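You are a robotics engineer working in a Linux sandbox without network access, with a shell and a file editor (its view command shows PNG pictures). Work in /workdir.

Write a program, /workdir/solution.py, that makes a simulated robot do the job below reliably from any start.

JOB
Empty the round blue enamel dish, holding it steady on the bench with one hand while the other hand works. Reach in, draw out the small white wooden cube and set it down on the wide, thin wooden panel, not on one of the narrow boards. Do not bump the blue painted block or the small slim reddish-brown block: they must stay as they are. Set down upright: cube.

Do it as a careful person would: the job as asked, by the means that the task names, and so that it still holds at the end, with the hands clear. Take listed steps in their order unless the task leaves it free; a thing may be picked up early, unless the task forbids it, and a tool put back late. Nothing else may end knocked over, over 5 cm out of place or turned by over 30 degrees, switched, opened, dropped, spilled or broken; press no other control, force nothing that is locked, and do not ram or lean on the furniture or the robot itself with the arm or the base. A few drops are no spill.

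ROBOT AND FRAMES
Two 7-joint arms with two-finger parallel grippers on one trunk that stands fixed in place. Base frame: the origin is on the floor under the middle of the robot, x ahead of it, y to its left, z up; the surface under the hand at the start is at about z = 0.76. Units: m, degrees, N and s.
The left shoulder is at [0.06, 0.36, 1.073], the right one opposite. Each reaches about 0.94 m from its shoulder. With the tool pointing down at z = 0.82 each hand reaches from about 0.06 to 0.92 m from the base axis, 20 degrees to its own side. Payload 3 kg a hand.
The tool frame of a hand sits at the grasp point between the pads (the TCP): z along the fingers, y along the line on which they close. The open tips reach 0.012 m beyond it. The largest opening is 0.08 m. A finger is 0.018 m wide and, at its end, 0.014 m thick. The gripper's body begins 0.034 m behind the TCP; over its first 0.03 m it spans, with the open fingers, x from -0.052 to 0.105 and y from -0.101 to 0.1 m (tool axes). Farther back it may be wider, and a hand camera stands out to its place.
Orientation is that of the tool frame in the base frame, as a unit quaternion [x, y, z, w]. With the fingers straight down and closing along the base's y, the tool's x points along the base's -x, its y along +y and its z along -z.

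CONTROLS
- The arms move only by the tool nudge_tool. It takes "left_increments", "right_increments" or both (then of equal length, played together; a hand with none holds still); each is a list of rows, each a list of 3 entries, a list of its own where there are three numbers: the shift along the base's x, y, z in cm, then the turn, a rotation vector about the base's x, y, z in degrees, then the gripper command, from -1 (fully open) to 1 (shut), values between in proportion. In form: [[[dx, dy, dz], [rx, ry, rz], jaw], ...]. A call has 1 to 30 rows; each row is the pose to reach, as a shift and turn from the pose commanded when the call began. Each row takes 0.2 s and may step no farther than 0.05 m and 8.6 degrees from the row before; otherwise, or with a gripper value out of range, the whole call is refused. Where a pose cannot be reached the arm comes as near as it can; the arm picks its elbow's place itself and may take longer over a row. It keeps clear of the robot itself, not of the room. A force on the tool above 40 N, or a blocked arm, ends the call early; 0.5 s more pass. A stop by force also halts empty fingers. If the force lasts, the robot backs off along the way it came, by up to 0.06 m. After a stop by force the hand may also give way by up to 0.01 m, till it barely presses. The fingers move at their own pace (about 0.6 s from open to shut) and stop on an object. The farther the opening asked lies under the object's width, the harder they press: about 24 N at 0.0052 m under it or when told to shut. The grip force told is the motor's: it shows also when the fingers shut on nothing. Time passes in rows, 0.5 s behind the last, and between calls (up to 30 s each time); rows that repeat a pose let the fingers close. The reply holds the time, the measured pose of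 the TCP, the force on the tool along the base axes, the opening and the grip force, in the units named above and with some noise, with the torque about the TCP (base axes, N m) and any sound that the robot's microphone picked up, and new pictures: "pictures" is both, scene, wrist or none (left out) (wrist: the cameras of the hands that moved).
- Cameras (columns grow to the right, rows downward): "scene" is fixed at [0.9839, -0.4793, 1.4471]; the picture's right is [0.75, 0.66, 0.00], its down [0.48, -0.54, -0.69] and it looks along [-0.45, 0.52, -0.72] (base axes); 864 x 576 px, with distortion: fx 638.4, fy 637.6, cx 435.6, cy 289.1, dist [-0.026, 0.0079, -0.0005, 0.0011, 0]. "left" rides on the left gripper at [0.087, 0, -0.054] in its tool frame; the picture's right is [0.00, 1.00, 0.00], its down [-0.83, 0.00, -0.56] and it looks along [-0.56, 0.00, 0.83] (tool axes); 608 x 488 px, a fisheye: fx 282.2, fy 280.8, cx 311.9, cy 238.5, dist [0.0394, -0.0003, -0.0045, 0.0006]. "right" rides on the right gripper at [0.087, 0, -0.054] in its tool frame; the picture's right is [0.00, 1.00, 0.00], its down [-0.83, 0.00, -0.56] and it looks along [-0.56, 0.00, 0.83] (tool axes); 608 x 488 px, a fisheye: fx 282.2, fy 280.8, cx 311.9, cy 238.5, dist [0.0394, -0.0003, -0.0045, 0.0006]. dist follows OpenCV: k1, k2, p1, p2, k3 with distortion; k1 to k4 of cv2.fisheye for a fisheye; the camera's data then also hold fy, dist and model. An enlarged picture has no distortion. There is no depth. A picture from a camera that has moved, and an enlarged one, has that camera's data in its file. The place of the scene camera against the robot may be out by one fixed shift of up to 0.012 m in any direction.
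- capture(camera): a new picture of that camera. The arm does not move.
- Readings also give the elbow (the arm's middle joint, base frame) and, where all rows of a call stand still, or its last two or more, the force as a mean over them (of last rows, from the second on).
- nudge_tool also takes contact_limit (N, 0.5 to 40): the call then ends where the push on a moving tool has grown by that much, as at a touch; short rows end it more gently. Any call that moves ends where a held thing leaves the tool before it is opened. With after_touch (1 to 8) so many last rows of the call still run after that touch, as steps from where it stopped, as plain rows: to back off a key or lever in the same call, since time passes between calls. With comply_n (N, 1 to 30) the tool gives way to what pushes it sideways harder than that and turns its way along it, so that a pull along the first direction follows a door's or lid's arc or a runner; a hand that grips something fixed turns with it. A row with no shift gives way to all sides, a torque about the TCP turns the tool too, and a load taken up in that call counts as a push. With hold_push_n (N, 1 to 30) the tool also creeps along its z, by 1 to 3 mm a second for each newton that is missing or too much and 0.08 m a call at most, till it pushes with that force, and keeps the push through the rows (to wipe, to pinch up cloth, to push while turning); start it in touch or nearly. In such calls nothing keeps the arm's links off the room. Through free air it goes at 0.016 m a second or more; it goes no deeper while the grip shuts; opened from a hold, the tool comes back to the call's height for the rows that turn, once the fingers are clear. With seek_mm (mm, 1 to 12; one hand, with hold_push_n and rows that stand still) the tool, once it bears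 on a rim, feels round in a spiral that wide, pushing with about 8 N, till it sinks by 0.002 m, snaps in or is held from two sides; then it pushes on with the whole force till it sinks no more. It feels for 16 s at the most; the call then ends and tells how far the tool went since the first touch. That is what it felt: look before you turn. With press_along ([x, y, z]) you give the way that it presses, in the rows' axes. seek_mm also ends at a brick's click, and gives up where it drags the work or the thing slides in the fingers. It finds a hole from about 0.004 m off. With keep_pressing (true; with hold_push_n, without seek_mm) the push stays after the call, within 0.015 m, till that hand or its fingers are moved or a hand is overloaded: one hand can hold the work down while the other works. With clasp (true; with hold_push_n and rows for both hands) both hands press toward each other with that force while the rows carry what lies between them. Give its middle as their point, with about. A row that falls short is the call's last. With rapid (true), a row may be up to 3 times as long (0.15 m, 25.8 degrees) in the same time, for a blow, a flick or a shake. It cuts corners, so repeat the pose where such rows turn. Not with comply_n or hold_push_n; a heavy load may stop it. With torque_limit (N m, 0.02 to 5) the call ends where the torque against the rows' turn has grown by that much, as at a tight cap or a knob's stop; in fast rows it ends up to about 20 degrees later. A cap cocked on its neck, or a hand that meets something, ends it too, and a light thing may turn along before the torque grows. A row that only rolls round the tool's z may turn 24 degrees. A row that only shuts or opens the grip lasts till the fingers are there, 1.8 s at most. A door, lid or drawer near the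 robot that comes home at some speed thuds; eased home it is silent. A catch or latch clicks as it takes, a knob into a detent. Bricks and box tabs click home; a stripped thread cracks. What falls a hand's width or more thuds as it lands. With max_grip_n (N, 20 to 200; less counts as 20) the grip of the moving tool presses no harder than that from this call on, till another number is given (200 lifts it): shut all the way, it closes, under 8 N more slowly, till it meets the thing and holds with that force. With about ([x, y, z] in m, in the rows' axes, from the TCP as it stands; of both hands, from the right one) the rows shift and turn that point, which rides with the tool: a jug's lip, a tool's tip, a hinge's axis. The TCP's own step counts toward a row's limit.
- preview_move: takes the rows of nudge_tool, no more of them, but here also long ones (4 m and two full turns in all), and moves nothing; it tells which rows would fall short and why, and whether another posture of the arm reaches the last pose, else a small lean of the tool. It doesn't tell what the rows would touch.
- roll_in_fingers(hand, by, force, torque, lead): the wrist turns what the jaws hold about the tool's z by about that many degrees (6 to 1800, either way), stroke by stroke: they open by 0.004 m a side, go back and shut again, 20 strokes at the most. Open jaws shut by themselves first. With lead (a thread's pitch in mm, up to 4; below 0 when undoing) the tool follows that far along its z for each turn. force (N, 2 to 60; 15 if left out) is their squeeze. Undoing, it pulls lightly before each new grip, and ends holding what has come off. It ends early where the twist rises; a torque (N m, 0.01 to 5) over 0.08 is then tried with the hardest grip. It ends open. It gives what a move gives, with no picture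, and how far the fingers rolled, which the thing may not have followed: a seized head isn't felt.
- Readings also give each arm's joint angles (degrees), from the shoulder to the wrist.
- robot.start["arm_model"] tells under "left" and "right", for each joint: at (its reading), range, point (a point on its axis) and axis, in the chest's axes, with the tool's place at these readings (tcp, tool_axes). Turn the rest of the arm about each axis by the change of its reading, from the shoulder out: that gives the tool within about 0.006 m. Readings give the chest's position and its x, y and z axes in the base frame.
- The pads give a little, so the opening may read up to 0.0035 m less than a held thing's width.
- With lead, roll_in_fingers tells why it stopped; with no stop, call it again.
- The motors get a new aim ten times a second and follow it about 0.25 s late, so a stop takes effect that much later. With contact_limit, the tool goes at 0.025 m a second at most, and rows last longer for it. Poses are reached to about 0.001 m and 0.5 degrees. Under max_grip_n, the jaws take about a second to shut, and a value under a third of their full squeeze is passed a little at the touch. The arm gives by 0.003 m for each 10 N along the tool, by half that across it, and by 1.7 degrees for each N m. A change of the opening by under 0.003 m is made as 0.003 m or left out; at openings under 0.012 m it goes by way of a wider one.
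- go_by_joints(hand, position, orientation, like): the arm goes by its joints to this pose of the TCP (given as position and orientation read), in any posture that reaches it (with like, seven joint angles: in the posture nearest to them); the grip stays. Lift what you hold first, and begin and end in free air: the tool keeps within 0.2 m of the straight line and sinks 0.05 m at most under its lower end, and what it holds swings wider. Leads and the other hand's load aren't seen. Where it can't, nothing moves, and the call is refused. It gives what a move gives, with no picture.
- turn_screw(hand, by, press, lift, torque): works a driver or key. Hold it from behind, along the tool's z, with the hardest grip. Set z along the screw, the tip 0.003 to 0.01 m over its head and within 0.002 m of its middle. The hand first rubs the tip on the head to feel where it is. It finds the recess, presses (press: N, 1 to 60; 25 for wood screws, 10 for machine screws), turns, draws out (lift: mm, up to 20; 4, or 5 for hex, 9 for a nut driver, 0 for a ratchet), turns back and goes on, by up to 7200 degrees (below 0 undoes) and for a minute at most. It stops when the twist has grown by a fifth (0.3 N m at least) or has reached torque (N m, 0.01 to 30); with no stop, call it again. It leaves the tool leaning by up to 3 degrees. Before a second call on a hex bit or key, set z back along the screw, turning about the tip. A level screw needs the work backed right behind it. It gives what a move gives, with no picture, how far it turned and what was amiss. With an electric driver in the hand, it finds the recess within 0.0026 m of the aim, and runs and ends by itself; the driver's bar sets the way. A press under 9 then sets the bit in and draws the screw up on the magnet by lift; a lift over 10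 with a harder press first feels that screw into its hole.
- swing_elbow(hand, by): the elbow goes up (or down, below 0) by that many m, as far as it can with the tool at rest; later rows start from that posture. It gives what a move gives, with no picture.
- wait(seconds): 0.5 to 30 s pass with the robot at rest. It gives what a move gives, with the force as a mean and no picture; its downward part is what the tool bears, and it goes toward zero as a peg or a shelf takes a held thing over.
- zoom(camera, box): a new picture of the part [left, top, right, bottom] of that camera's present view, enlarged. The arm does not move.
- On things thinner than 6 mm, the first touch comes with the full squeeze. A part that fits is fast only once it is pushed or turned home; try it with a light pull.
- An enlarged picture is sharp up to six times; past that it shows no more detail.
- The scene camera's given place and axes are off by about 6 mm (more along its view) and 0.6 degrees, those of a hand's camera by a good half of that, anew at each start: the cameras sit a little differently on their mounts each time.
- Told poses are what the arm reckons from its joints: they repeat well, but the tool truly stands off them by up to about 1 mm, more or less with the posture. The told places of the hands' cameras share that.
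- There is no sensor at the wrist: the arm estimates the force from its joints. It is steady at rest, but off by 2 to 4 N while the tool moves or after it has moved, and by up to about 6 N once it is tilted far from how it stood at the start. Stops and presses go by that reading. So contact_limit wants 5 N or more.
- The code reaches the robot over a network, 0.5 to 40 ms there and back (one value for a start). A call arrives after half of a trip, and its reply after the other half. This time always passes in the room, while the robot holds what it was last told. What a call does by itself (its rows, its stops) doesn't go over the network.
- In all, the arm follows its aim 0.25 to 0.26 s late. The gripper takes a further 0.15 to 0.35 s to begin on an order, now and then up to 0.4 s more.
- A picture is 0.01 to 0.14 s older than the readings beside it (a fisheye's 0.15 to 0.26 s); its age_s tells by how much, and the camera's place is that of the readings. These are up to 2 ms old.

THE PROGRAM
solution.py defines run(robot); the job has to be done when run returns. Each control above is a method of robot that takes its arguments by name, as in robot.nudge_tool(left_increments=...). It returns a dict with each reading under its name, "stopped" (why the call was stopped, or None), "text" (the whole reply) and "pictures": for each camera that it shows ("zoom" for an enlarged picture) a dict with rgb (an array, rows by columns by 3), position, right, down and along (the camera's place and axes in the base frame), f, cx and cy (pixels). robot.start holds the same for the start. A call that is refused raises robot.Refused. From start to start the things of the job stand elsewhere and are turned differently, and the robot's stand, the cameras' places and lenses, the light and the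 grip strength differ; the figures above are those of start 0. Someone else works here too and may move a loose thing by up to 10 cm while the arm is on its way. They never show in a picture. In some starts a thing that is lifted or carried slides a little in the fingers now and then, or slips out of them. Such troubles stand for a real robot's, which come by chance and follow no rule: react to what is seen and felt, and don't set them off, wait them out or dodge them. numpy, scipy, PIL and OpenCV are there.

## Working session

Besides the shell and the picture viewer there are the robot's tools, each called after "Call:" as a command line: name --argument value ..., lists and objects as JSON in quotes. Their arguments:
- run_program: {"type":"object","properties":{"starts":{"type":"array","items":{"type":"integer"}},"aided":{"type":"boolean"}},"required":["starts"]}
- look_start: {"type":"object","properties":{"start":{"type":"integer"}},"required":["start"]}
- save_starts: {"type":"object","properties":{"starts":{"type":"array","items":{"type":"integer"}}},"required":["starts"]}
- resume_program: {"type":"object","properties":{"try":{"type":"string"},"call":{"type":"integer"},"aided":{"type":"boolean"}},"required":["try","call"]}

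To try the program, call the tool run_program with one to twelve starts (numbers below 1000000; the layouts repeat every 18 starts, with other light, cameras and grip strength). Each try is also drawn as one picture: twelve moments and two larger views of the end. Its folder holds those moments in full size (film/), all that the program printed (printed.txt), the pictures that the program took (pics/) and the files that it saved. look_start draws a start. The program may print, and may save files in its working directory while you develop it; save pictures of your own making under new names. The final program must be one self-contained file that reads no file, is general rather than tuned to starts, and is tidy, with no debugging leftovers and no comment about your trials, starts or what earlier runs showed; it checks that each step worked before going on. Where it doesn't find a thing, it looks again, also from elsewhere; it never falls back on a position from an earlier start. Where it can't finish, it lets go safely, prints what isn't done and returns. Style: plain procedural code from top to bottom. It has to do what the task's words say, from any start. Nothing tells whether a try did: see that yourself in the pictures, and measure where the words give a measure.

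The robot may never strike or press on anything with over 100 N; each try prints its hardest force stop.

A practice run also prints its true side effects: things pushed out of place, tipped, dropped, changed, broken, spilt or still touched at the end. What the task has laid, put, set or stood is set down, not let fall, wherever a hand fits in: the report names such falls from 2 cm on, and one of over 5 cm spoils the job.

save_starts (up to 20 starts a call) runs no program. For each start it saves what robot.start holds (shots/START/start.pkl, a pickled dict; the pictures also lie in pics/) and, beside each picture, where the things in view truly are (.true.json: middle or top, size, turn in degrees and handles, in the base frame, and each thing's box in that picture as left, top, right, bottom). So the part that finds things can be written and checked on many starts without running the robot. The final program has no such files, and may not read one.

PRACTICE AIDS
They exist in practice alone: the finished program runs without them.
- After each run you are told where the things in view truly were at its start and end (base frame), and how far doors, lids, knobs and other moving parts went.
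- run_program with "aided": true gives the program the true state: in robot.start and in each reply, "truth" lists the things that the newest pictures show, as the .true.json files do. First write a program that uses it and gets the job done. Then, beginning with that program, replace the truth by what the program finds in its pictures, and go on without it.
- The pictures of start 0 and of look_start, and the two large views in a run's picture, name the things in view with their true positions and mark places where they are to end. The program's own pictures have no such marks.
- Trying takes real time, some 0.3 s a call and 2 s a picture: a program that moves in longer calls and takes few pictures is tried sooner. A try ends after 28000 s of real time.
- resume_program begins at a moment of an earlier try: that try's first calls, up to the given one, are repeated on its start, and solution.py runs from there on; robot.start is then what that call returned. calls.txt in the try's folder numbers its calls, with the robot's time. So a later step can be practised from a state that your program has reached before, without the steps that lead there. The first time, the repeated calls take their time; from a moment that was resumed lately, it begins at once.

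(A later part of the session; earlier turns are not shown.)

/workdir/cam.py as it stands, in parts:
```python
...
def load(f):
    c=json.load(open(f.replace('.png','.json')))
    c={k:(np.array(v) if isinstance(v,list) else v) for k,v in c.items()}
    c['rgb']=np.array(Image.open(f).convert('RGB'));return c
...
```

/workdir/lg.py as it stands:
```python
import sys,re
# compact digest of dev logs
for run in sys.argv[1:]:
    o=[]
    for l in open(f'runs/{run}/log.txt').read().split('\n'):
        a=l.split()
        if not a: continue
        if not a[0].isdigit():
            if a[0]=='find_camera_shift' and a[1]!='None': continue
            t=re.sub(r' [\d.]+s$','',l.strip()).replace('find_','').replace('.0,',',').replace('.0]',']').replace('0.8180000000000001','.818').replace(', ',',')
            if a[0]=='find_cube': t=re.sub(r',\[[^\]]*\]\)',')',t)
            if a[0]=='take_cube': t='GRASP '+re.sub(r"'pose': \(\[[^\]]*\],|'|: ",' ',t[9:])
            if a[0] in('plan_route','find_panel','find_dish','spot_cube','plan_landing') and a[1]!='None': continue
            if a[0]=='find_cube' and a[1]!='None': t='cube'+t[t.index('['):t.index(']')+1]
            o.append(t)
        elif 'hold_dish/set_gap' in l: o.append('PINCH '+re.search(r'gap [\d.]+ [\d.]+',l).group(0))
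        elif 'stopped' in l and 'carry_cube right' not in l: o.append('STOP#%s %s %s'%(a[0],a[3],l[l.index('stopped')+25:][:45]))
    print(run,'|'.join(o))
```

```bash
cd /workdir && python3 lg.py 016_start14 016_start26 016_start11 016_start2 | sed 's/rings [^|]*|//g'; echo; grep -A12 "TIP" runs/016_start14/log.txt | grep -E "^[0-9]|TIP" | cut -c1-250; tail -4 runs/016_start14/log.txt | cut -c1-250
```

```text
016_start14 cube[-1.5,-0.4]|UP True [0,0,1] true tilt 0 at [2,1]|FAKE|plan_pinch 37|PINCH gap 0.0025 21.8|cube[-1.2,-1.3]|UP True [0,0,1] true tilt 0 at [1,3]|FAKE|cube[-0.5,-1.7]|GRASP tilt 49 toward -88 depth 0.010 room 0.0038|cube[-2.4,-1.7]|UP True [0,0,1] true tilt 0 at [44,-167]|FAKE|GRASP tilt 33 toward 134 TIP|STOP#47 grip_cube/reach_in and): the force on the tool changed by as muc|cube[-1.8,-2.2]|UP True [0,0,1] true tilt 0 at [-28,-193]|FAKE
016_start26 cube[-1.1,-0.2]|UP True [0,0,1] true tilt 0 at [1,-0]|FAKE|plan_pinch 37|PINCH gap 0.0026 21.3|cube[-0.9,0.2]|UP True [0,0,1] true tilt 0 at [1,1]|FAKE|cube[-0.4,-1.1]|GRASP tilt 49 toward -88 depth 0.010 room 0.0037|cube[-1.3,-2.2]|UP False [0,0,1] true tilt 0 at [45,-166]|FAKE|GRASP tilt 33 toward 134 TIP|cube[-1.2,-1.7]|UP False [0,0,1] true tilt 0 at [62,-84]|FAKE|cube[0.5,-1.5]|GRASP tilt 43 toward -46 depth 0.010 room 0.0154|cube[-1.5,-2.5]|UP False [0,0,1] true tilt 0 at [44,-168]|FAKE|GRASP tilt 33 toward 133 TIP|cube[-1.5,-3]|UP True [0.7,-0.7,0] true tilt 90 at [35,-155]|GRASP tilt 49 toward -46 TIP|cube[-1.8,-2]|UP False [0,0,1] true tilt 0 at [46,-170]|cube[-4,-3.3]|GRASP tilt 49 toward -132 depth 0.010 room 0.0514|cube[-0.5,-1.9]|UP True [0,0,1] true tilt 0 at [209,-13]
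016_start11 cube[-2.1,0.3]|UP True [0,0,1] true tilt 0 at [2,0]|FAKE|plan_pinch 37|PINCH gap 0.0025 22.0|cube[-1.6,-0.1]|UP True [0,0,1] true tilt 0 at [1,3]|FAKE|cube[-1.4,-1.1]|GRASP tilt 49 toward -89 depth 0.010 room 0.0037|cube[-0.6,0.7]|UP True [0,0,1] true tilt 0 at [53,-169]|FAKE|GRASP tilt 49 toward -41 TIP|cube[-0.4,-1.2]|UP True [-0.7,0.7,0] true tilt 90 at [64,-178]|cube None|cube[0.4,-0.4]|UP True [-0.7,0.7,0] true tilt 90 at [64,-178]|GRASP tilt 33 toward 138 TIP|cube[-0.3,-0.2]|UP True [0,0,1] true tilt 0 at [54,-169]|cube[0.6,0.6]|GRASP tilt 31 toward -48 depth 0.010 room 0.0327|cube[0.1,-0.2]|UP True [0,0,1] true tilt 0 at [192,-16]
016_start2 cube[-0.4,2.3]|UP True [0,0,1] true tilt 0 at [0,-2]|FAKE|plan_pinch 37|PINCH gap 0.0026 22.1|cube[-0.5,1.6]|UP True [0,0,1] true tilt 0 at [0,1]|FAKE|cube[0,1.4]|GRASP tilt 43 toward -88 depth 0.010 room 0.0052|cube[-0.6,0.5]|UP False [0,0,1] true tilt 0 at [49,-170]|FAKE|GRASP tilt 49 toward -45 TIP|cube[-0.2,-0.7]|UP True [-0.7,0.7,0] true tilt 90 at [56,-180]|FAKE|GRASP tilt 49 toward -43 TIP|cube[1.5,0.5]|UP True [-0,-0,-1] true tilt 174 at [68,-192]|cube[-0.7,-2.1]|GRASP tilt 49 toward -136 depth 0.010 room 0.0345|cube[2.6,0.4]|UP True [-0,-0,-1] true tilt 180 at [45,-168]|GRASP tilt 49 toward -47 TIP|cube[0.9,1.2]|UP True [0.7,-0.7,0] true tilt 90 at [57,-180]|GRASP tilt 49 toward -48 TIP|cube[0.9,2.8]|UP True [0,0,1] true tilt 0 at [67,-192]|cube[0.7,3]|GRASP tilt 25 toward -50 depth 0.010 room 0.0275|cube[1.3,2.5]|UP True [0,0,1] true tilt 0 at [194,-28]

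    GRASP tilt 33 toward 134 TIP
46 59.1 nud grip_cube/move right [0.4563, -0.1287, 0.8235] F [0.6, -1.2, 1.4] gap 0.0601 0.0  ('enam', [0.434, 0.021, 0.778], -92.0, 0) ('cube', [0.408, -0.173, 0.78], -52.0, 0)
47 61.3 nud grip_cube/reach_in right [0.4689, -0.1418, 0.7965] F [2.2, -1.4, 1.0] gap 0.0601 0.0 stopped in row 2 (right hand): the force on the tool changed by as muc ('enam', [0.434, 0.021, 0.778], -92.0, 0) ('cube', [0.406, -0.174, 0.78], -52.0, 0
48 62.3 nud grip_cube/reach_in right [0.4719, -0.1443, 0.7909] F [3.6, 0.3, 3.8] gap 0.0598 0.0  ('enam', [0.434, 0.021, 0.778], -92.0, 0) ('cube', [0.405, -0.176, 0.78], -53.0, 0)
49 64.0 nud grip_cube/set_gap right [0.4712, -0.1448, 0.7899] F [4.0, -0.4, 2.8] gap 0.0 30.5  ('enam', [0.434, 0.021, 0.778], -92.0, 0) ('cube', [0.407, -0.174, 0.78], -51.0, 0)
50 65.5 nud free_right/move right [0.4265, -0.0977, 0.9103] F [0.8, -2.3, 1.9] gap 0.0 30.6  ('enam', [0.434, 0.02, 0.778], -92.0, 0) ('cube', [0.407, -0.174, 0.78], -51.0, 0)
51 68.9 nud survey/move right [0.5052, -0.1609, 1.031] F [0.5, -2.5, 0.5] gap 0.0119 0.1  ('enam', [0.434, 0.021, 0.778], -92.0, 0) ('cube', [0.407, -0.174, 0.78], -51.0, 0)
52 68.9 cap survey/look right [0.5052, -0.1609, 1.031] F [0.5, -2.5, 0.5] gap 0.0119 0.1  ('enam', [0.434, 0.021, 0.778], -92.0, 0) ('cube', [0.407, -0.174, 0.78], -51.0, 0)
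53 71.0 nud survey/move right [0.4008, -0.2216, 0.9299] F [2.8, -1.0, 0.0] gap 0.0119 0.1  ('enam', [0.434, 0.021, 0.778], -92.0, 0) ('cube', [0.407, -0.174, 0.78], -51.0, 0)
54 71.0 cap measure_cube/look right [0.4008, -0.2216, 0.9299] F [2.8, -1.0, 0.0] gap 0.0119 0.1  ('enam', [0.434, 0.021, 0.778], -92.0, 0) ('cube', [0.407, -0.174, 0.78], -51.0, 0)
61 77.4 nud park_left/set_gap left [0.4017, 0.0703, 0.8003] F [-1.5, 0.1, 1.0] gap 0.0176 0.1  ('enam', [0.434, 0.021, 0.778], -92.0, 0) ('cube', [0.407, -0.174, 0.78], -51.0, 0)
62 78.3 nud park_left/move left [0.4014, 0.07, 0.8305] F [1.0, -1.3, 1.1] gap 0.0176 0.1  ('enam', [0.434, 0.021, 0.778], -92.0, 0) ('cube', [0.407, -0.174, 0.78], -51.0, 0)
63 79.6 nud park_left/move left [0.4242, 0.0968, 0.9107] F [0.5, -0.2, 0.8] gap 0.0176 0.1  ('enam', [0.434, 0.021, 0.778], -92.0, 0) ('cube', [0.407, -0.174, 0.78], -51.0, 0)
64 81.5 nud park_left/move left [0.4541, 0.2595, 0.9995] F [0.0, 1.7, 2.3] gap 0.0176 0.1  ('enam', [0.434, 0.021, 0.778], -92.0, 0) ('cube', [0.407, -0.174, 0.78], -51.0, 0)
```

View /workdir/runs/016_start14/film.png

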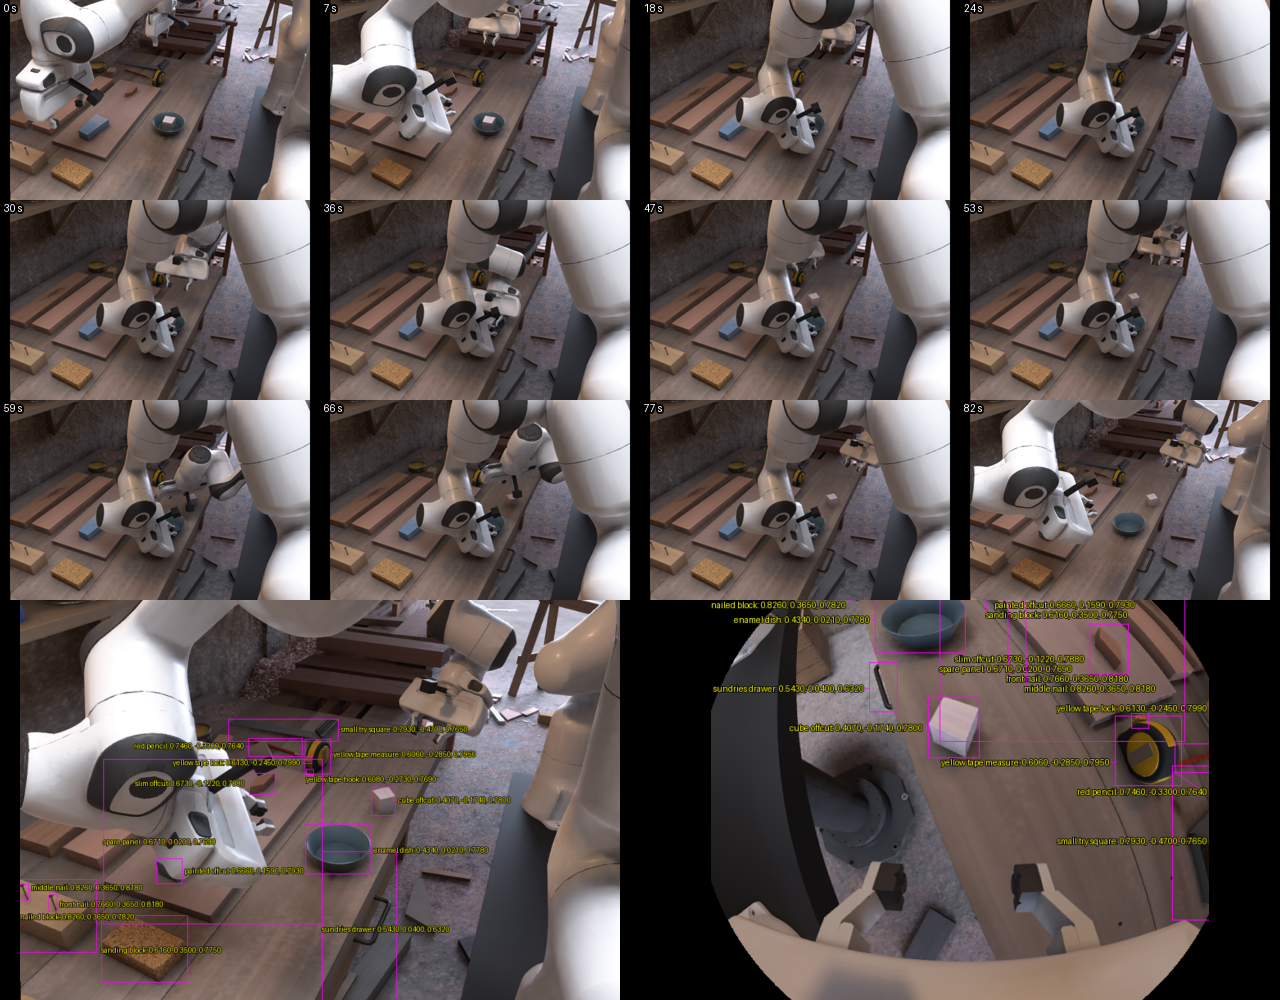

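```bash
cd /workdir && f() { grep -E "^[0-9]" runs/$1/log.txt | sed -n "$2" | sed -E "s/\('enam'[^)]*\)//; s/F \[[^]]*\]//" | cut -c1-190; echo; }; f 016_start14 '37,46p;55,60p'; f 016_start26 '44,53p'; python3 - <<'E'
import pickle,glob
for f in sorted(glob.glob('/workdir/runs/016_start14/st*.pkl'))[-5:]:
    s=pickle.load(open(f,'rb'));print(f[-9:],s['right_joint angles'],s['right_position'])
E
grep -B1 -A8 "find_cube None" runs/016_start11/log.txt | cut -c1-200 | head -3
```

```text
37 47.1 nud free_right/move right [0.5429, -0.2141, 0.8891]  gap 0.0598 0.1   ('cube', [0.479, -0.148, 0.78], -49.0, 0)
38 49.2 nud survey/move right [0.5045, -0.1612, 1.0296]  gap 0.0122 0.1   ('cube', [0.479, -0.148, 0.78], -49.0, 0)
39 49.2 cap survey/look right [0.5045, -0.1612, 1.0296]  gap 0.0122 0.1   ('cube', [0.479, -0.148, 0.78], -49.0, 0)
40 51.1 nud survey/move right [0.4732, -0.1941, 0.9301]  gap 0.0122 0.2   ('cube', [0.479, -0.148, 0.78], -49.0, 0)
41 51.1 cap measure_cube/look right [0.4732, -0.1941, 0.9301]  gap 0.0122 0.2   ('cube', [0.479, -0.148, 0.78], -49.0, 0)
42 52.9 nud sense_cube_up/move right [0.4465, -0.3399, 0.8803]  gap 0.0122 0.0   ('cube', [0.479, -0.148, 0.78], -49.0, 0)
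43 52.9 cap look_closer/look right [0.4465, -0.3399, 0.8803]  gap 0.0122 0.0   ('cube', [0.479, -0.148, 0.78], -49.0, 0)
44 52.9 zoo sense_cube_up/look_closer right [0.4465, -0.3399, 0.8803]  gap 0.0122 0.0   ('cube', [0.479, -0.148, 0.78], -49.0, 0)
45 57.8 nud tip_cube/move right [0.4575, -0.1284, 0.903]  gap 0.0601 0.1   ('cube', [0.479, -0.148, 0.78], -49.0, 0)
46 59.1 nud grip_cube/move right [0.4563, -0.1287, 0.8235]  gap 0.0601 0.0   ('cube', [0.408, -0.173, 0.78], -52.0, 0)
55 72.8 nud sense_cube_up/move right [0.3758, -0.367, 0.8795]  gap 0.0119 0.1   ('cube', [0.407, -0.174, 0.78], -51.0, 0)
56 72.8 cap look_closer/look right [0.3758, -0.367, 0.8795]  gap 0.0119 0.1   ('cube', [0.407, -0.174, 0.78], -51.0, 0)
57 72.8 zoo sense_cube_up/look_closer right [0.3758, -0.367, 0.8795]  gap 0.0119 0.1   ('cube', [0.407, -0.174, 0.78], -51.0, 0)
58 74.4 nud shift_cube/move right [0.3565, -0.3029, 0.8842]  gap 0.0518 0.1   ('cube', [0.407, -0.174, 0.78], -51.0, 0)
59 75.2 nud free_right/move right [0.3572, -0.3057, 0.8865]  gap 0.0518 0.0   ('cube', [0.407, -0.174, 0.78], -51.0, 0)
60 75.9 nud free_right/move right [0.3572, -0.3083, 0.8896]  gap 0.0518 0.0   ('cube', [0.407, -0.174, 0.78], -51.0, 0)

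44 51.8 zoo sense_cube_up/look_closer right [0.6121, -0.2997, 0.8794]  gap 0.0116 0.1   ('cube', [0.644, -0.108, 0.78], -50.0, 0)
45 53.8 nud sense_cube_up/move right [0.483, -0.2005, 0.8806]  gap 0.0116 0.1   ('cube', [0.644, -0.108, 0.78], -50.0, 0)
46 53.8 cap look_closer/look right [0.483, -0.2005, 0.8806]  gap 0.0116 0.1   ('cube', [0.644, -0.108, 0.78], -50.0, 0)
47 53.8 zoo sense_cube_up/look_closer right [0.483, -0.2005, 0.8806]  gap 0.0116 0.1   ('cube', [0.644, -0.108, 0.78], -50.0, 0)
48 55.3 nud sense_cube_up/move right [0.5335, -0.27, 0.88]  gap 0.0116 0.0   ('cube', [0.644, -0.108, 0.78], -50.0, 0)
49 55.3 cap look_closer/look right [0.5335, -0.27, 0.88]  gap 0.0116 0.0   ('cube', [0.644, -0.108, 0.78], -50.0, 0)
50 55.3 zoo sense_cube_up/look_closer right [0.5335, -0.27, 0.88]  gap 0.0116 0.0   ('cube', [0.644, -0.108, 0.78], -50.0, 0)
51 58.9 nud tip_cube/move right [0.6226, -0.0895, 0.9032]  gap 0.0606 0.1   ('cube', [0.644, -0.108, 0.78], -50.0, 0)
52 60.2 nud grip_cube/move right [0.6227, -0.0894, 0.8237]  gap 0.0606 0.0   ('cube', [0.661, -0.025, 0.78], -48.0, 0)
53 62.5 nud grip_cube/reach_in right [0.6373, -0.1047, 0.79]  gap 0.0606 0.0   ('cube', [0.661, -0.025, 0.78], -48.0, 0)

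st044.pkl [-2.7, 2.4, -8.5, 150.4, 56.0, 54.0, 33.5] [0.4465, -0.3399, 0.8803]
st052.pkl [-29.1, -12.0, 40.5, 139.6, 62.2, 59.2, 62.7] [0.5052, -0.1609, 1.031]
st054.pkl [-28.9, -17.6, 37.3, 160.4, 71.8, 57.2, 42.4] [0.4008, -0.2216, 0.9299]
st056.pkl [-42.0, -6.0, 23.5, 160.2, 53.6, 57.4, 27.6] [0.3758, -0.367, 0.8795]
st057.pkl [-42.0, -6.0, 23.5, 160.2, 53.6, 57.4, 27.6] [0.3758, -0.367, 0.8795]
63 80.4 cap measure_cube/look right [0.5188, -0.1543, 0.8354] F [-0.2, -0.6, 2.5] gap 0.0524 0.1  ('enam', [0.497, 0.071, 0.778], -92.0, 0) ('cube', [0.559, -0.109, 0.78], -131.0, 90)
    find_cube None 0.0s
64 82.1 nud free_right/move right [0.4587, -0.2222, 0.9342] F [0.7, 1.2, 2.2] gap 0.0524 0.2  ('enam', [0.497, 0.07, 0.778], -92.0, 0) ('cube', [0.559, -0.109, 0.78], -131.0, 90)
```

```bash
cd /workdir && ls && cat build.sh && cat see.py
```

```text
__pycache__
act.py
build.sh
cam.py
data.py
dbg.py
geo.py
head.py
keep
kin.py
lg.py
mont.py
o1.txt
o2.txt
opt.py
opt2.py
pics
pk.py
runs
see.py
shots
sol.py
solution.py
start0
t1.py
t10.py
t11.py
t12.py
t13.py
t14.py
t15.py
t16.py
t2.py
t3.py
t4.py
t5.py
t6.py
t7.py
t8.py
t9.py
tab.py
x1.py
x2.py
x3.py
#!/bin/sh
cd /workdir; cat see.py act.py "$@" > solution.py; python3 -m py_compile solution.py && wc -l solution.py
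"""Pinch the rim of the dish with the left hand; with the right, move the cube from it onto the panel."""
import itertools

import cv2
import numpy as np
from scipy.ndimage import uniform_filter1d
from scipy.spatial.transform import Rotation

BENCH_Z = 0.76
RIM_Z, RIM_RADIUS, WALL = BENCH_Z + 0.036, 0.0595, 0.002
FLOOR_Z, FLOOR_RADIUS = BENCH_Z + 0.004, 0.0415
PANEL_Z, PANEL_HALF = BENCH_Z + 0.018, np.array([0.24, 0.1075])
CUBE_HEIGHT, CUBE_WIDTH = 0.04, 0.037
BLOCK_HEIGHT = 0.03

DOWN = Rotation.from_quat([0, 1, 0, 0])
UP = np.array([0.0, 0.0, 1.0])
SHOULDER = {"left": np.array([0.06, 0.36, 1.073]), "right": np.array([0.06, -0.36, 1.073])}
WRIST_REACH = 0.705
WAY_IN = 0.12
FULL_GAP, RIM_GAP, NARROW_GAP = 0.08, 0.018, 0.012
TIPPING_LEAN, TIPPING_TILTS = -46, (49, -33)
TOUCH = 6
PASSES = 30


class Setback(Exception):
    """A step has not worked."""


# ---------------------------------------------------------------- geometry

def turn(axis, degrees):
    return Rotation.from_euler(axis, degrees, degrees=True)


def heading(degrees):
    """Unit vectors in the bench plane."""
    angle = np.radians(degrees)
    return np.stack([np.cos(angle), np.sin(angle)], -1)


def lift_to(xy, z):
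    xy = np.asarray(xy, float)
    return np.concatenate([xy, np.broadcast_to(z, xy.shape[:-1])[..., None]], -1)


def grid(centre, half, step):
    """Points round a centre: rows run along x, columns along y."""
    counts = np.round(np.broadcast_to(half, 2) / step).astype(int)
    axes = [np.arange(-n, n + 1) * step for n in counts]
    return np.stack(np.meshgrid(*axes, indexing="ij"), -1) + centre


def pose_of(state, hand):
    return np.array(state[hand + "_position"]), Rotation.from_quat(state[hand + "_orientation"])


def hand_boxes(gap):
    """A hand as boxes in its tool frame, each as its ranges in x, y and z."""
    boxes = [[(-0.018, 0.018), (-0.096, 0.096), (-0.046, -0.035)],
             [(-0.024, 0.024), (-0.101, 0.100), (-0.075, -0.046)],
             [(-0.030, 0.030), (-0.104, 0.100), (-0.103, -0.075)],
             [(-0.052, -0.025), (-0.016, 0.016), (-0.100, -0.053)],
             [(0.030, 0.075), (-0.006, 0.006), (-0.100, -0.065)],
             [(0.072, 0.106), (-0.015, 0.015), (-0.082, -0.055)],
             [(0.080, 0.100), (-0.015, 0.015), (-0.055, -0.044)],
             [(-0.042, 0.042), (-0.100, 0.095), (-0.155, -0.103)],
             [(-0.055, 0.055), (-0.055, 0.055), (-0.290, -0.155)]]
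    for side in (-1, 1):
        for reach, z in ((0.014, (-0.008, 0.012)), (0.021, (-0.018, -0.008)), (0.027, (-0.036, -0.018))):
            boxes.append([(-0.009, 0.009), sorted((side * gap / 2, side * (gap / 2 + reach))), z])
    return np.array(boxes)


def box_points(box, step):
    """Points on the faces of a box."""
    axes = [np.linspace(low, high, int((high - low) / step) + 2) for low, high in box]
    points = np.stack(np.meshgrid(*axes), -1).reshape(-1, len(box))
    return points[((points == box[:, 0]) | (points == box[:, 1])).any(1)]


# ---------------------------------------------------------------- pictures

def project(view, points):
    offset = points - view["position"]
    x, y, z = (offset @ view[axis] for axis in ("right", "down", "along"))
    k = view["dist"]
    if view["model"] == "fisheye":
        radius = np.hypot(x, y) + 1e-9
        angle = np.minimum(np.arctan2(radius, z), 1.5)
        scale = angle * np.polyval([k[3], k[2], k[1], k[0], 1], angle ** 2) / radius
    else:
        z = np.maximum(z, 0.01)
        scale = np.polyval([k[4], k[1], k[0], 1], np.minimum((x * x + y * y) / z ** 2, 2)) / z
    return np.stack([view["cx"] + view["f"] * x * scale, view["cy"] + view["fy"] * y * scale], -1)


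def sample(view, name, points):
    """A layer of the picture where it shows these points; nan where it does not."""
    pixels = project(view, points).astype(np.float32).reshape(len(points), -1, 2)
    values = cv2.remap(view[name], pixels, None, cv2.INTER_LINEAR, borderValue=np.nan)
    return values.reshape(points.shape[:-1])


def make_view(state, camera, shifts):
    """A picture with its camera's place corrected, and layers in which the hands are blanked out."""
    picture = state["pictures"][camera]
    view = {"model": None, "dist": np.zeros(5), "fy": picture["f"], **picture}
    hidden = np.zeros(view["rgb"].shape[:2], np.uint8)
    if camera in shifts:
        view["position"] = view["position"] + pose_of(state, camera)[1].apply(shifts[camera])
        for hand in ("left", "right"):
            position, rotation = pose_of(state, hand)
            for number, box in enumerate(hand_boxes(state[hand + "_finger_gap"])):
                if hand == camera and 1 <= number <= 8:
                    continue
                points = position + rotation.apply(box_points(box, 0.01))
                points = points[(points - view["position"]) @ view["along"] > 0.005]
                if len(points):
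                    outline = cv2.convexHull(project(view, points).astype(np.int32))
                    cv2.fillConvexPoly(hidden, outline, 1)
    if view["model"] == "fisheye":
        rows, columns = np.indices(hidden.shape)
        hidden[np.hypot(columns - view["cx"], rows - view["cy"]) > 1.12 * view["f"]] = 1
    colour = np.log(cv2.GaussianBlur(view["rgb"].astype(np.float32), (0, 0), 0.8) + 10)
    colour[hidden > 0] = np.nan
    red, green, blue = np.moveaxis(colour, -1, 0)
    white, teal = np.minimum(red, blue), green - red
    view.update(teal=teal, white=white, pale=white - 0.7 * teal, wood=white - 2 * teal, bright=colour.mean(-1))
    return view


def find_camera_shift(state, hand):
    """How far a wrist camera is off its told place, from where it sees its own finger pads."""
    view = make_view(state, hand, {})
    position, rotation = pose_of(state, hand)
    rays, targets = [], []
    for side in (-1, 1):
        corner = np.array([side * (state[hand + "_finger_gap"] / 2 + 0.0087), 0.0085])
        spots = grid(corner, 0.011, 0.0002)

        def light(offsets):
            yz = spots[:, :, None] + np.array(offsets) * [side, 1]
            points = np.insert(yz, 0, 0.009, axis=-1)
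            return sample(view, "bright", position + rotation.apply(points.reshape(-1, 3)).reshape(points.shape))

        along, across = np.linspace(-0.013, -0.001, 7), np.linspace(-0.008, -0.001, 6)
        back = light([(0.0008, z) for z in along]) - light([(-0.0008, z) for z in along])
        tip = light([(y, 0.0008) for y in across]) - light([(y, -0.0008) for y in across])
        score = np.nan_to_num(back.mean(-1) + tip.mean(-1))
        seen = spots.reshape(-1, 2)[score.argmax()]
        ray = np.insert(seen, 0, 0.009) - rotation.inv().apply(view["position"] - position)
        across_ray = np.eye(3) - np.outer(ray, ray) / (ray @ ray)
        rays.append(across_ray)
        targets.append(across_ray @ np.insert(corner - seen, 0, 0.0))
    shift, miss = np.linalg.lstsq(np.vstack(rays), np.concatenate(targets), rcond=None)[:2]
    if miss[0] > 0.0015 ** 2 or np.linalg.norm(shift) > 0.013:
        return None
    return shift


def mean_seen(values, least):
    """Mean over the last axis; nan where less than that share of it is seen."""
    seen = np.isfinite(values)
    mean = np.where(seen, values, 0).sum(-1) / np.maximum(seen.sum(-1), 1)
    return np.where(seen.mean(-1) >= least, mean, np.nan)


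def best_spot(spots, score):
    score = np.nan_to_num(score, nan=-9)
    return spots.reshape(-1, spots.shape[-1])[score.argmax()], score.max()


def find_dish(view, near, reach):
    """Middle of the dish: a blue-green ring of the rim's size."""
    spokes = heading(np.arange(0, 360, 15))
    spots = grid(near, reach, 0.005)
    inner = sample(view, "teal", lift_to(spots[:, :, None] + 0.05 * spokes, RIM_Z))
    outer = sample(view, "teal", lift_to(spots[:, :, None] + 0.07 * spokes, RIM_Z))
    centre, score = best_spot(spots, mean_seen(np.clip(inner - outer, -0.2, 0.2), 0.45))
    if score < 0.1:
        return None
    spokes = heading(np.arange(0, 360, 5))
    to_camera = view["position"] - lift_to(centre + RIM_RADIUS * spokes, RIM_Z)
    flare = (RIM_RADIUS - FLOOR_RADIUS) / (RIM_Z - BENCH_Z)
    spokes = spokes[(to_camera * lift_to(spokes, -flare)).sum(1) < 0]
    spots = grid(centre, 0.015, 0.0005)
    inner = sample(view, "teal", lift_to(spots[:, :, None] + (RIM_RADIUS - 0.0015) * spokes, RIM_Z))
    outer = sample(view, "teal", lift_to(spots[:, :, None] + (RIM_RADIUS + 0.0015) * spokes, RIM_Z))
    centre, score = best_spot(spots, mean_seen(np.clip(inner - outer, -0.3, 0.3), 0.4))
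    return centre if score > 0.05 else None


def fit_rectangle(view, layer, z, near, reach, half, yaws, step, cap):
    """The rectangle whose weakest side, and whose sides as a whole, stand out most: middle, yaw, contrast."""
    counts = np.round(np.broadcast_to(half, 2) / step).astype(int)
    best = near, 0.0, -9.0
    for yaw in yaws:
        spots = near + grid(0, reach + (counts + 3) * step, step) @ heading([yaw, yaw + 90])
        image = sample(view, layer, lift_to(spots, z))
        sides = []
        for axis in (0, 1):
            rise = np.clip(np.roll(image, -2, axis) - np.roll(image, 2, axis), -cap, cap)
            length = 2 * counts[1 - axis] - 1
            seen = uniform_filter1d(np.isfinite(rise).astype(float), length, 1 - axis)
            mean = uniform_filter1d(np.nan_to_num(rise), length, 1 - axis) / np.maximum(seen, 0.6)
            sides += [np.roll(mean, counts[axis], axis), -np.roll(mean, -counts[axis], axis)]
        inside = tuple(slice(n + 3, -n - 3) for n in counts)
        centre, score = best_spot(spots[inside], (np.mean(sides, 0) + np.min(sides, 0))[inside] / 2)
        if score > best[2]:
            best = centre, yaw, score
    return best


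def spot_cube(view, near, reach):
    """The cube's rough place from any side: a patch of its size, paler than the bench and than all round it."""
    spots = grid(near, reach, 0.004)[:, :, None]
    middle = FLOOR_Z + CUBE_HEIGHT * 0.8
    inner = sample(view, "pale", lift_to(spots + grid(0, 0.012, 0.006).reshape(-1, 2), middle))
    outer = sample(view, "pale", lift_to(spots + 0.052 * heading(np.arange(0, 360, 15)), middle))
    sectors = mean_seen(outer.reshape(*outer.shape[:2], 8, 3), 0.5)
    around = np.fmax(np.fmax.reduce(sectors, -1), np.nanmedian(inner))
    around[np.isnan(sectors).sum(-1) > 4] = np.nan
    spot, score = best_spot(spots, mean_seen(inner, 0.7) - around)
    return spot if score > 0.15 else None


def find_cube(view, near, reach, top):
    """The cube's top face: its corners, its middle and the directions in which its sides face."""
    centre, yaw, score = fit_rectangle(view, "white", top, near, reach, CUBE_WIDTH / 2, range(0, 90, 6), 0.00155, 0.4)
    if score < 0.12:
        return None
    lines = []
    for side in range(4):
        options = grid(0, (14, 14), 0.5).reshape(-1, 2) * [1, 0.0005] + [yaw + 90 * side, CUBE_WIDTH / 2]
        normal, tangent = heading(options[:, :1]), heading(options[:, :1] + 90)
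        edge = centre + normal * options[:, 1:, None] + tangent * np.linspace(-0.013, 0.013, 27)[:, None]
        step = sample(view, "white", lift_to(edge - 0.0008 * normal, top))
        step = step - sample(view, "white", lift_to(edge + 0.0008 * normal, top))
        line, score = best_spot(options, mean_seen(step, 0.5))
        if score < 0.05:
            return None
        lines.append(line)
    faces, offsets = np.array(lines).T
    corners = centre + np.array([np.linalg.solve(heading(faces[[i - 1, i]]), offsets[[i - 1, i]]) for i in range(4)])
    lengths = np.linalg.norm(corners - np.roll(corners, 1, 0), axis=1)
    if lengths.min() < 0.029 or lengths.max() > 0.047:
        return None
    return {"centre": corners.mean(0), "corners": corners, "faces": faces, "top": top}


def find_rings(view, cube):
    """From the growth rings on an end face of the cube: the line of the grain and the way to the rings' middle."""
    sides = lift_to((cube["corners"] + np.roll(cube["corners"], -1, 0)) / 2, cube["top"] - CUBE_HEIGHT / 2)
    normals = lift_to(heading(cube["faces"]), 0.0)
    faces = [(lift_to(cube["centre"], cube["top"]), UP, normals[0]), *zip(sides, normals, [UP] * 4)]
    spots = grid(0, 0.0145, 0.00025)
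    best, best_strength = None, 0.016
    for middle, normal, way in faces:
        to_camera = view["position"] - middle
        if to_camera @ normal < 0.25 * np.linalg.norm(to_camera):
            continue
        axes = np.array([np.cross(way, normal), way])
        image = sample(view, "bright", middle + spots @ axes)
        ripple = cv2.GaussianBlur(image, (0, 0), 1.2) - cv2.GaussianBlur(image, (0, 0), 6)
        ripple = np.nan_to_num(np.clip(ripple, -0.04, 0.04))[::2, ::2].ravel()
        for inward, radius in itertools.product(heading(np.arange(0, 360, 2)), (0.04, 0.048, 0.06, 0.08)):
            ring = (np.linalg.norm(spots[::2, ::2] - radius * inward, axis=-1) / 0.0005).astype(int).ravel()
            profile = np.bincount(ring, ripple) / np.maximum(np.bincount(ring), 1)
            strength = np.median(np.abs(profile[ring]))
            if strength > best_strength:
                best, best_strength = (normal, inward @ axes), strength
    return best


def find_panel(view, near, reach):
    """The wide panel, with the spots on it that are taken by something or can't be seen."""
    centre, yaw, _ = fit_rectangle(view, "wood", PANEL_Z, near, reach, PANEL_HALF, range(0, 180, 3), 0.004, 0.25)
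    yaws = yaw + np.arange(-3, 3.1, 0.5)
    centre, yaw, score = fit_rectangle(view, "wood", PANEL_Z, centre, 0.016, PANEL_HALF, yaws, 0.002, 0.25)
    axes = heading([yaw, yaw + 90])
    spots = centre + grid(0, PANEL_HALF - 0.012, 0.003) @ axes
    odd = np.zeros(spots.shape[:2], bool)
    for layer, limit in (("teal", 0.05), ("bright", 0.2)):
        image = sample(view, layer, lift_to(spots, PANEL_Z))
        unseen = np.isnan(image)
        if score < 0.12 or unseen.mean() > 0.4:
            return None
        image = cv2.GaussianBlur(np.nan_to_num(image - np.nanmedian(image)), (0, 0), 1)
        odd |= np.abs(image - cv2.GaussianBlur(np.clip(image, -limit, limit), (0, 0), 12)) > limit
    odd = cv2.morphologyEx(odd.astype(np.uint8), cv2.MORPH_OPEN, np.ones((3, 3)))
    spans = cv2.connectedComponentsWithStats(odd)[2][1:, [cv2.CC_STAT_WIDTH, cv2.CC_STAT_HEIGHT]]
    if odd.mean() > 0.25 or spans.max(initial=0) * 0.003 > 0.22:
        return None
    taken = (cv2.dilate(odd, np.ones((3, 3))) > 0) | unseen
    return {"centre": centre, "axes": axes, "taken": spots[::2, ::2][taken[::2, ::2]]}
```

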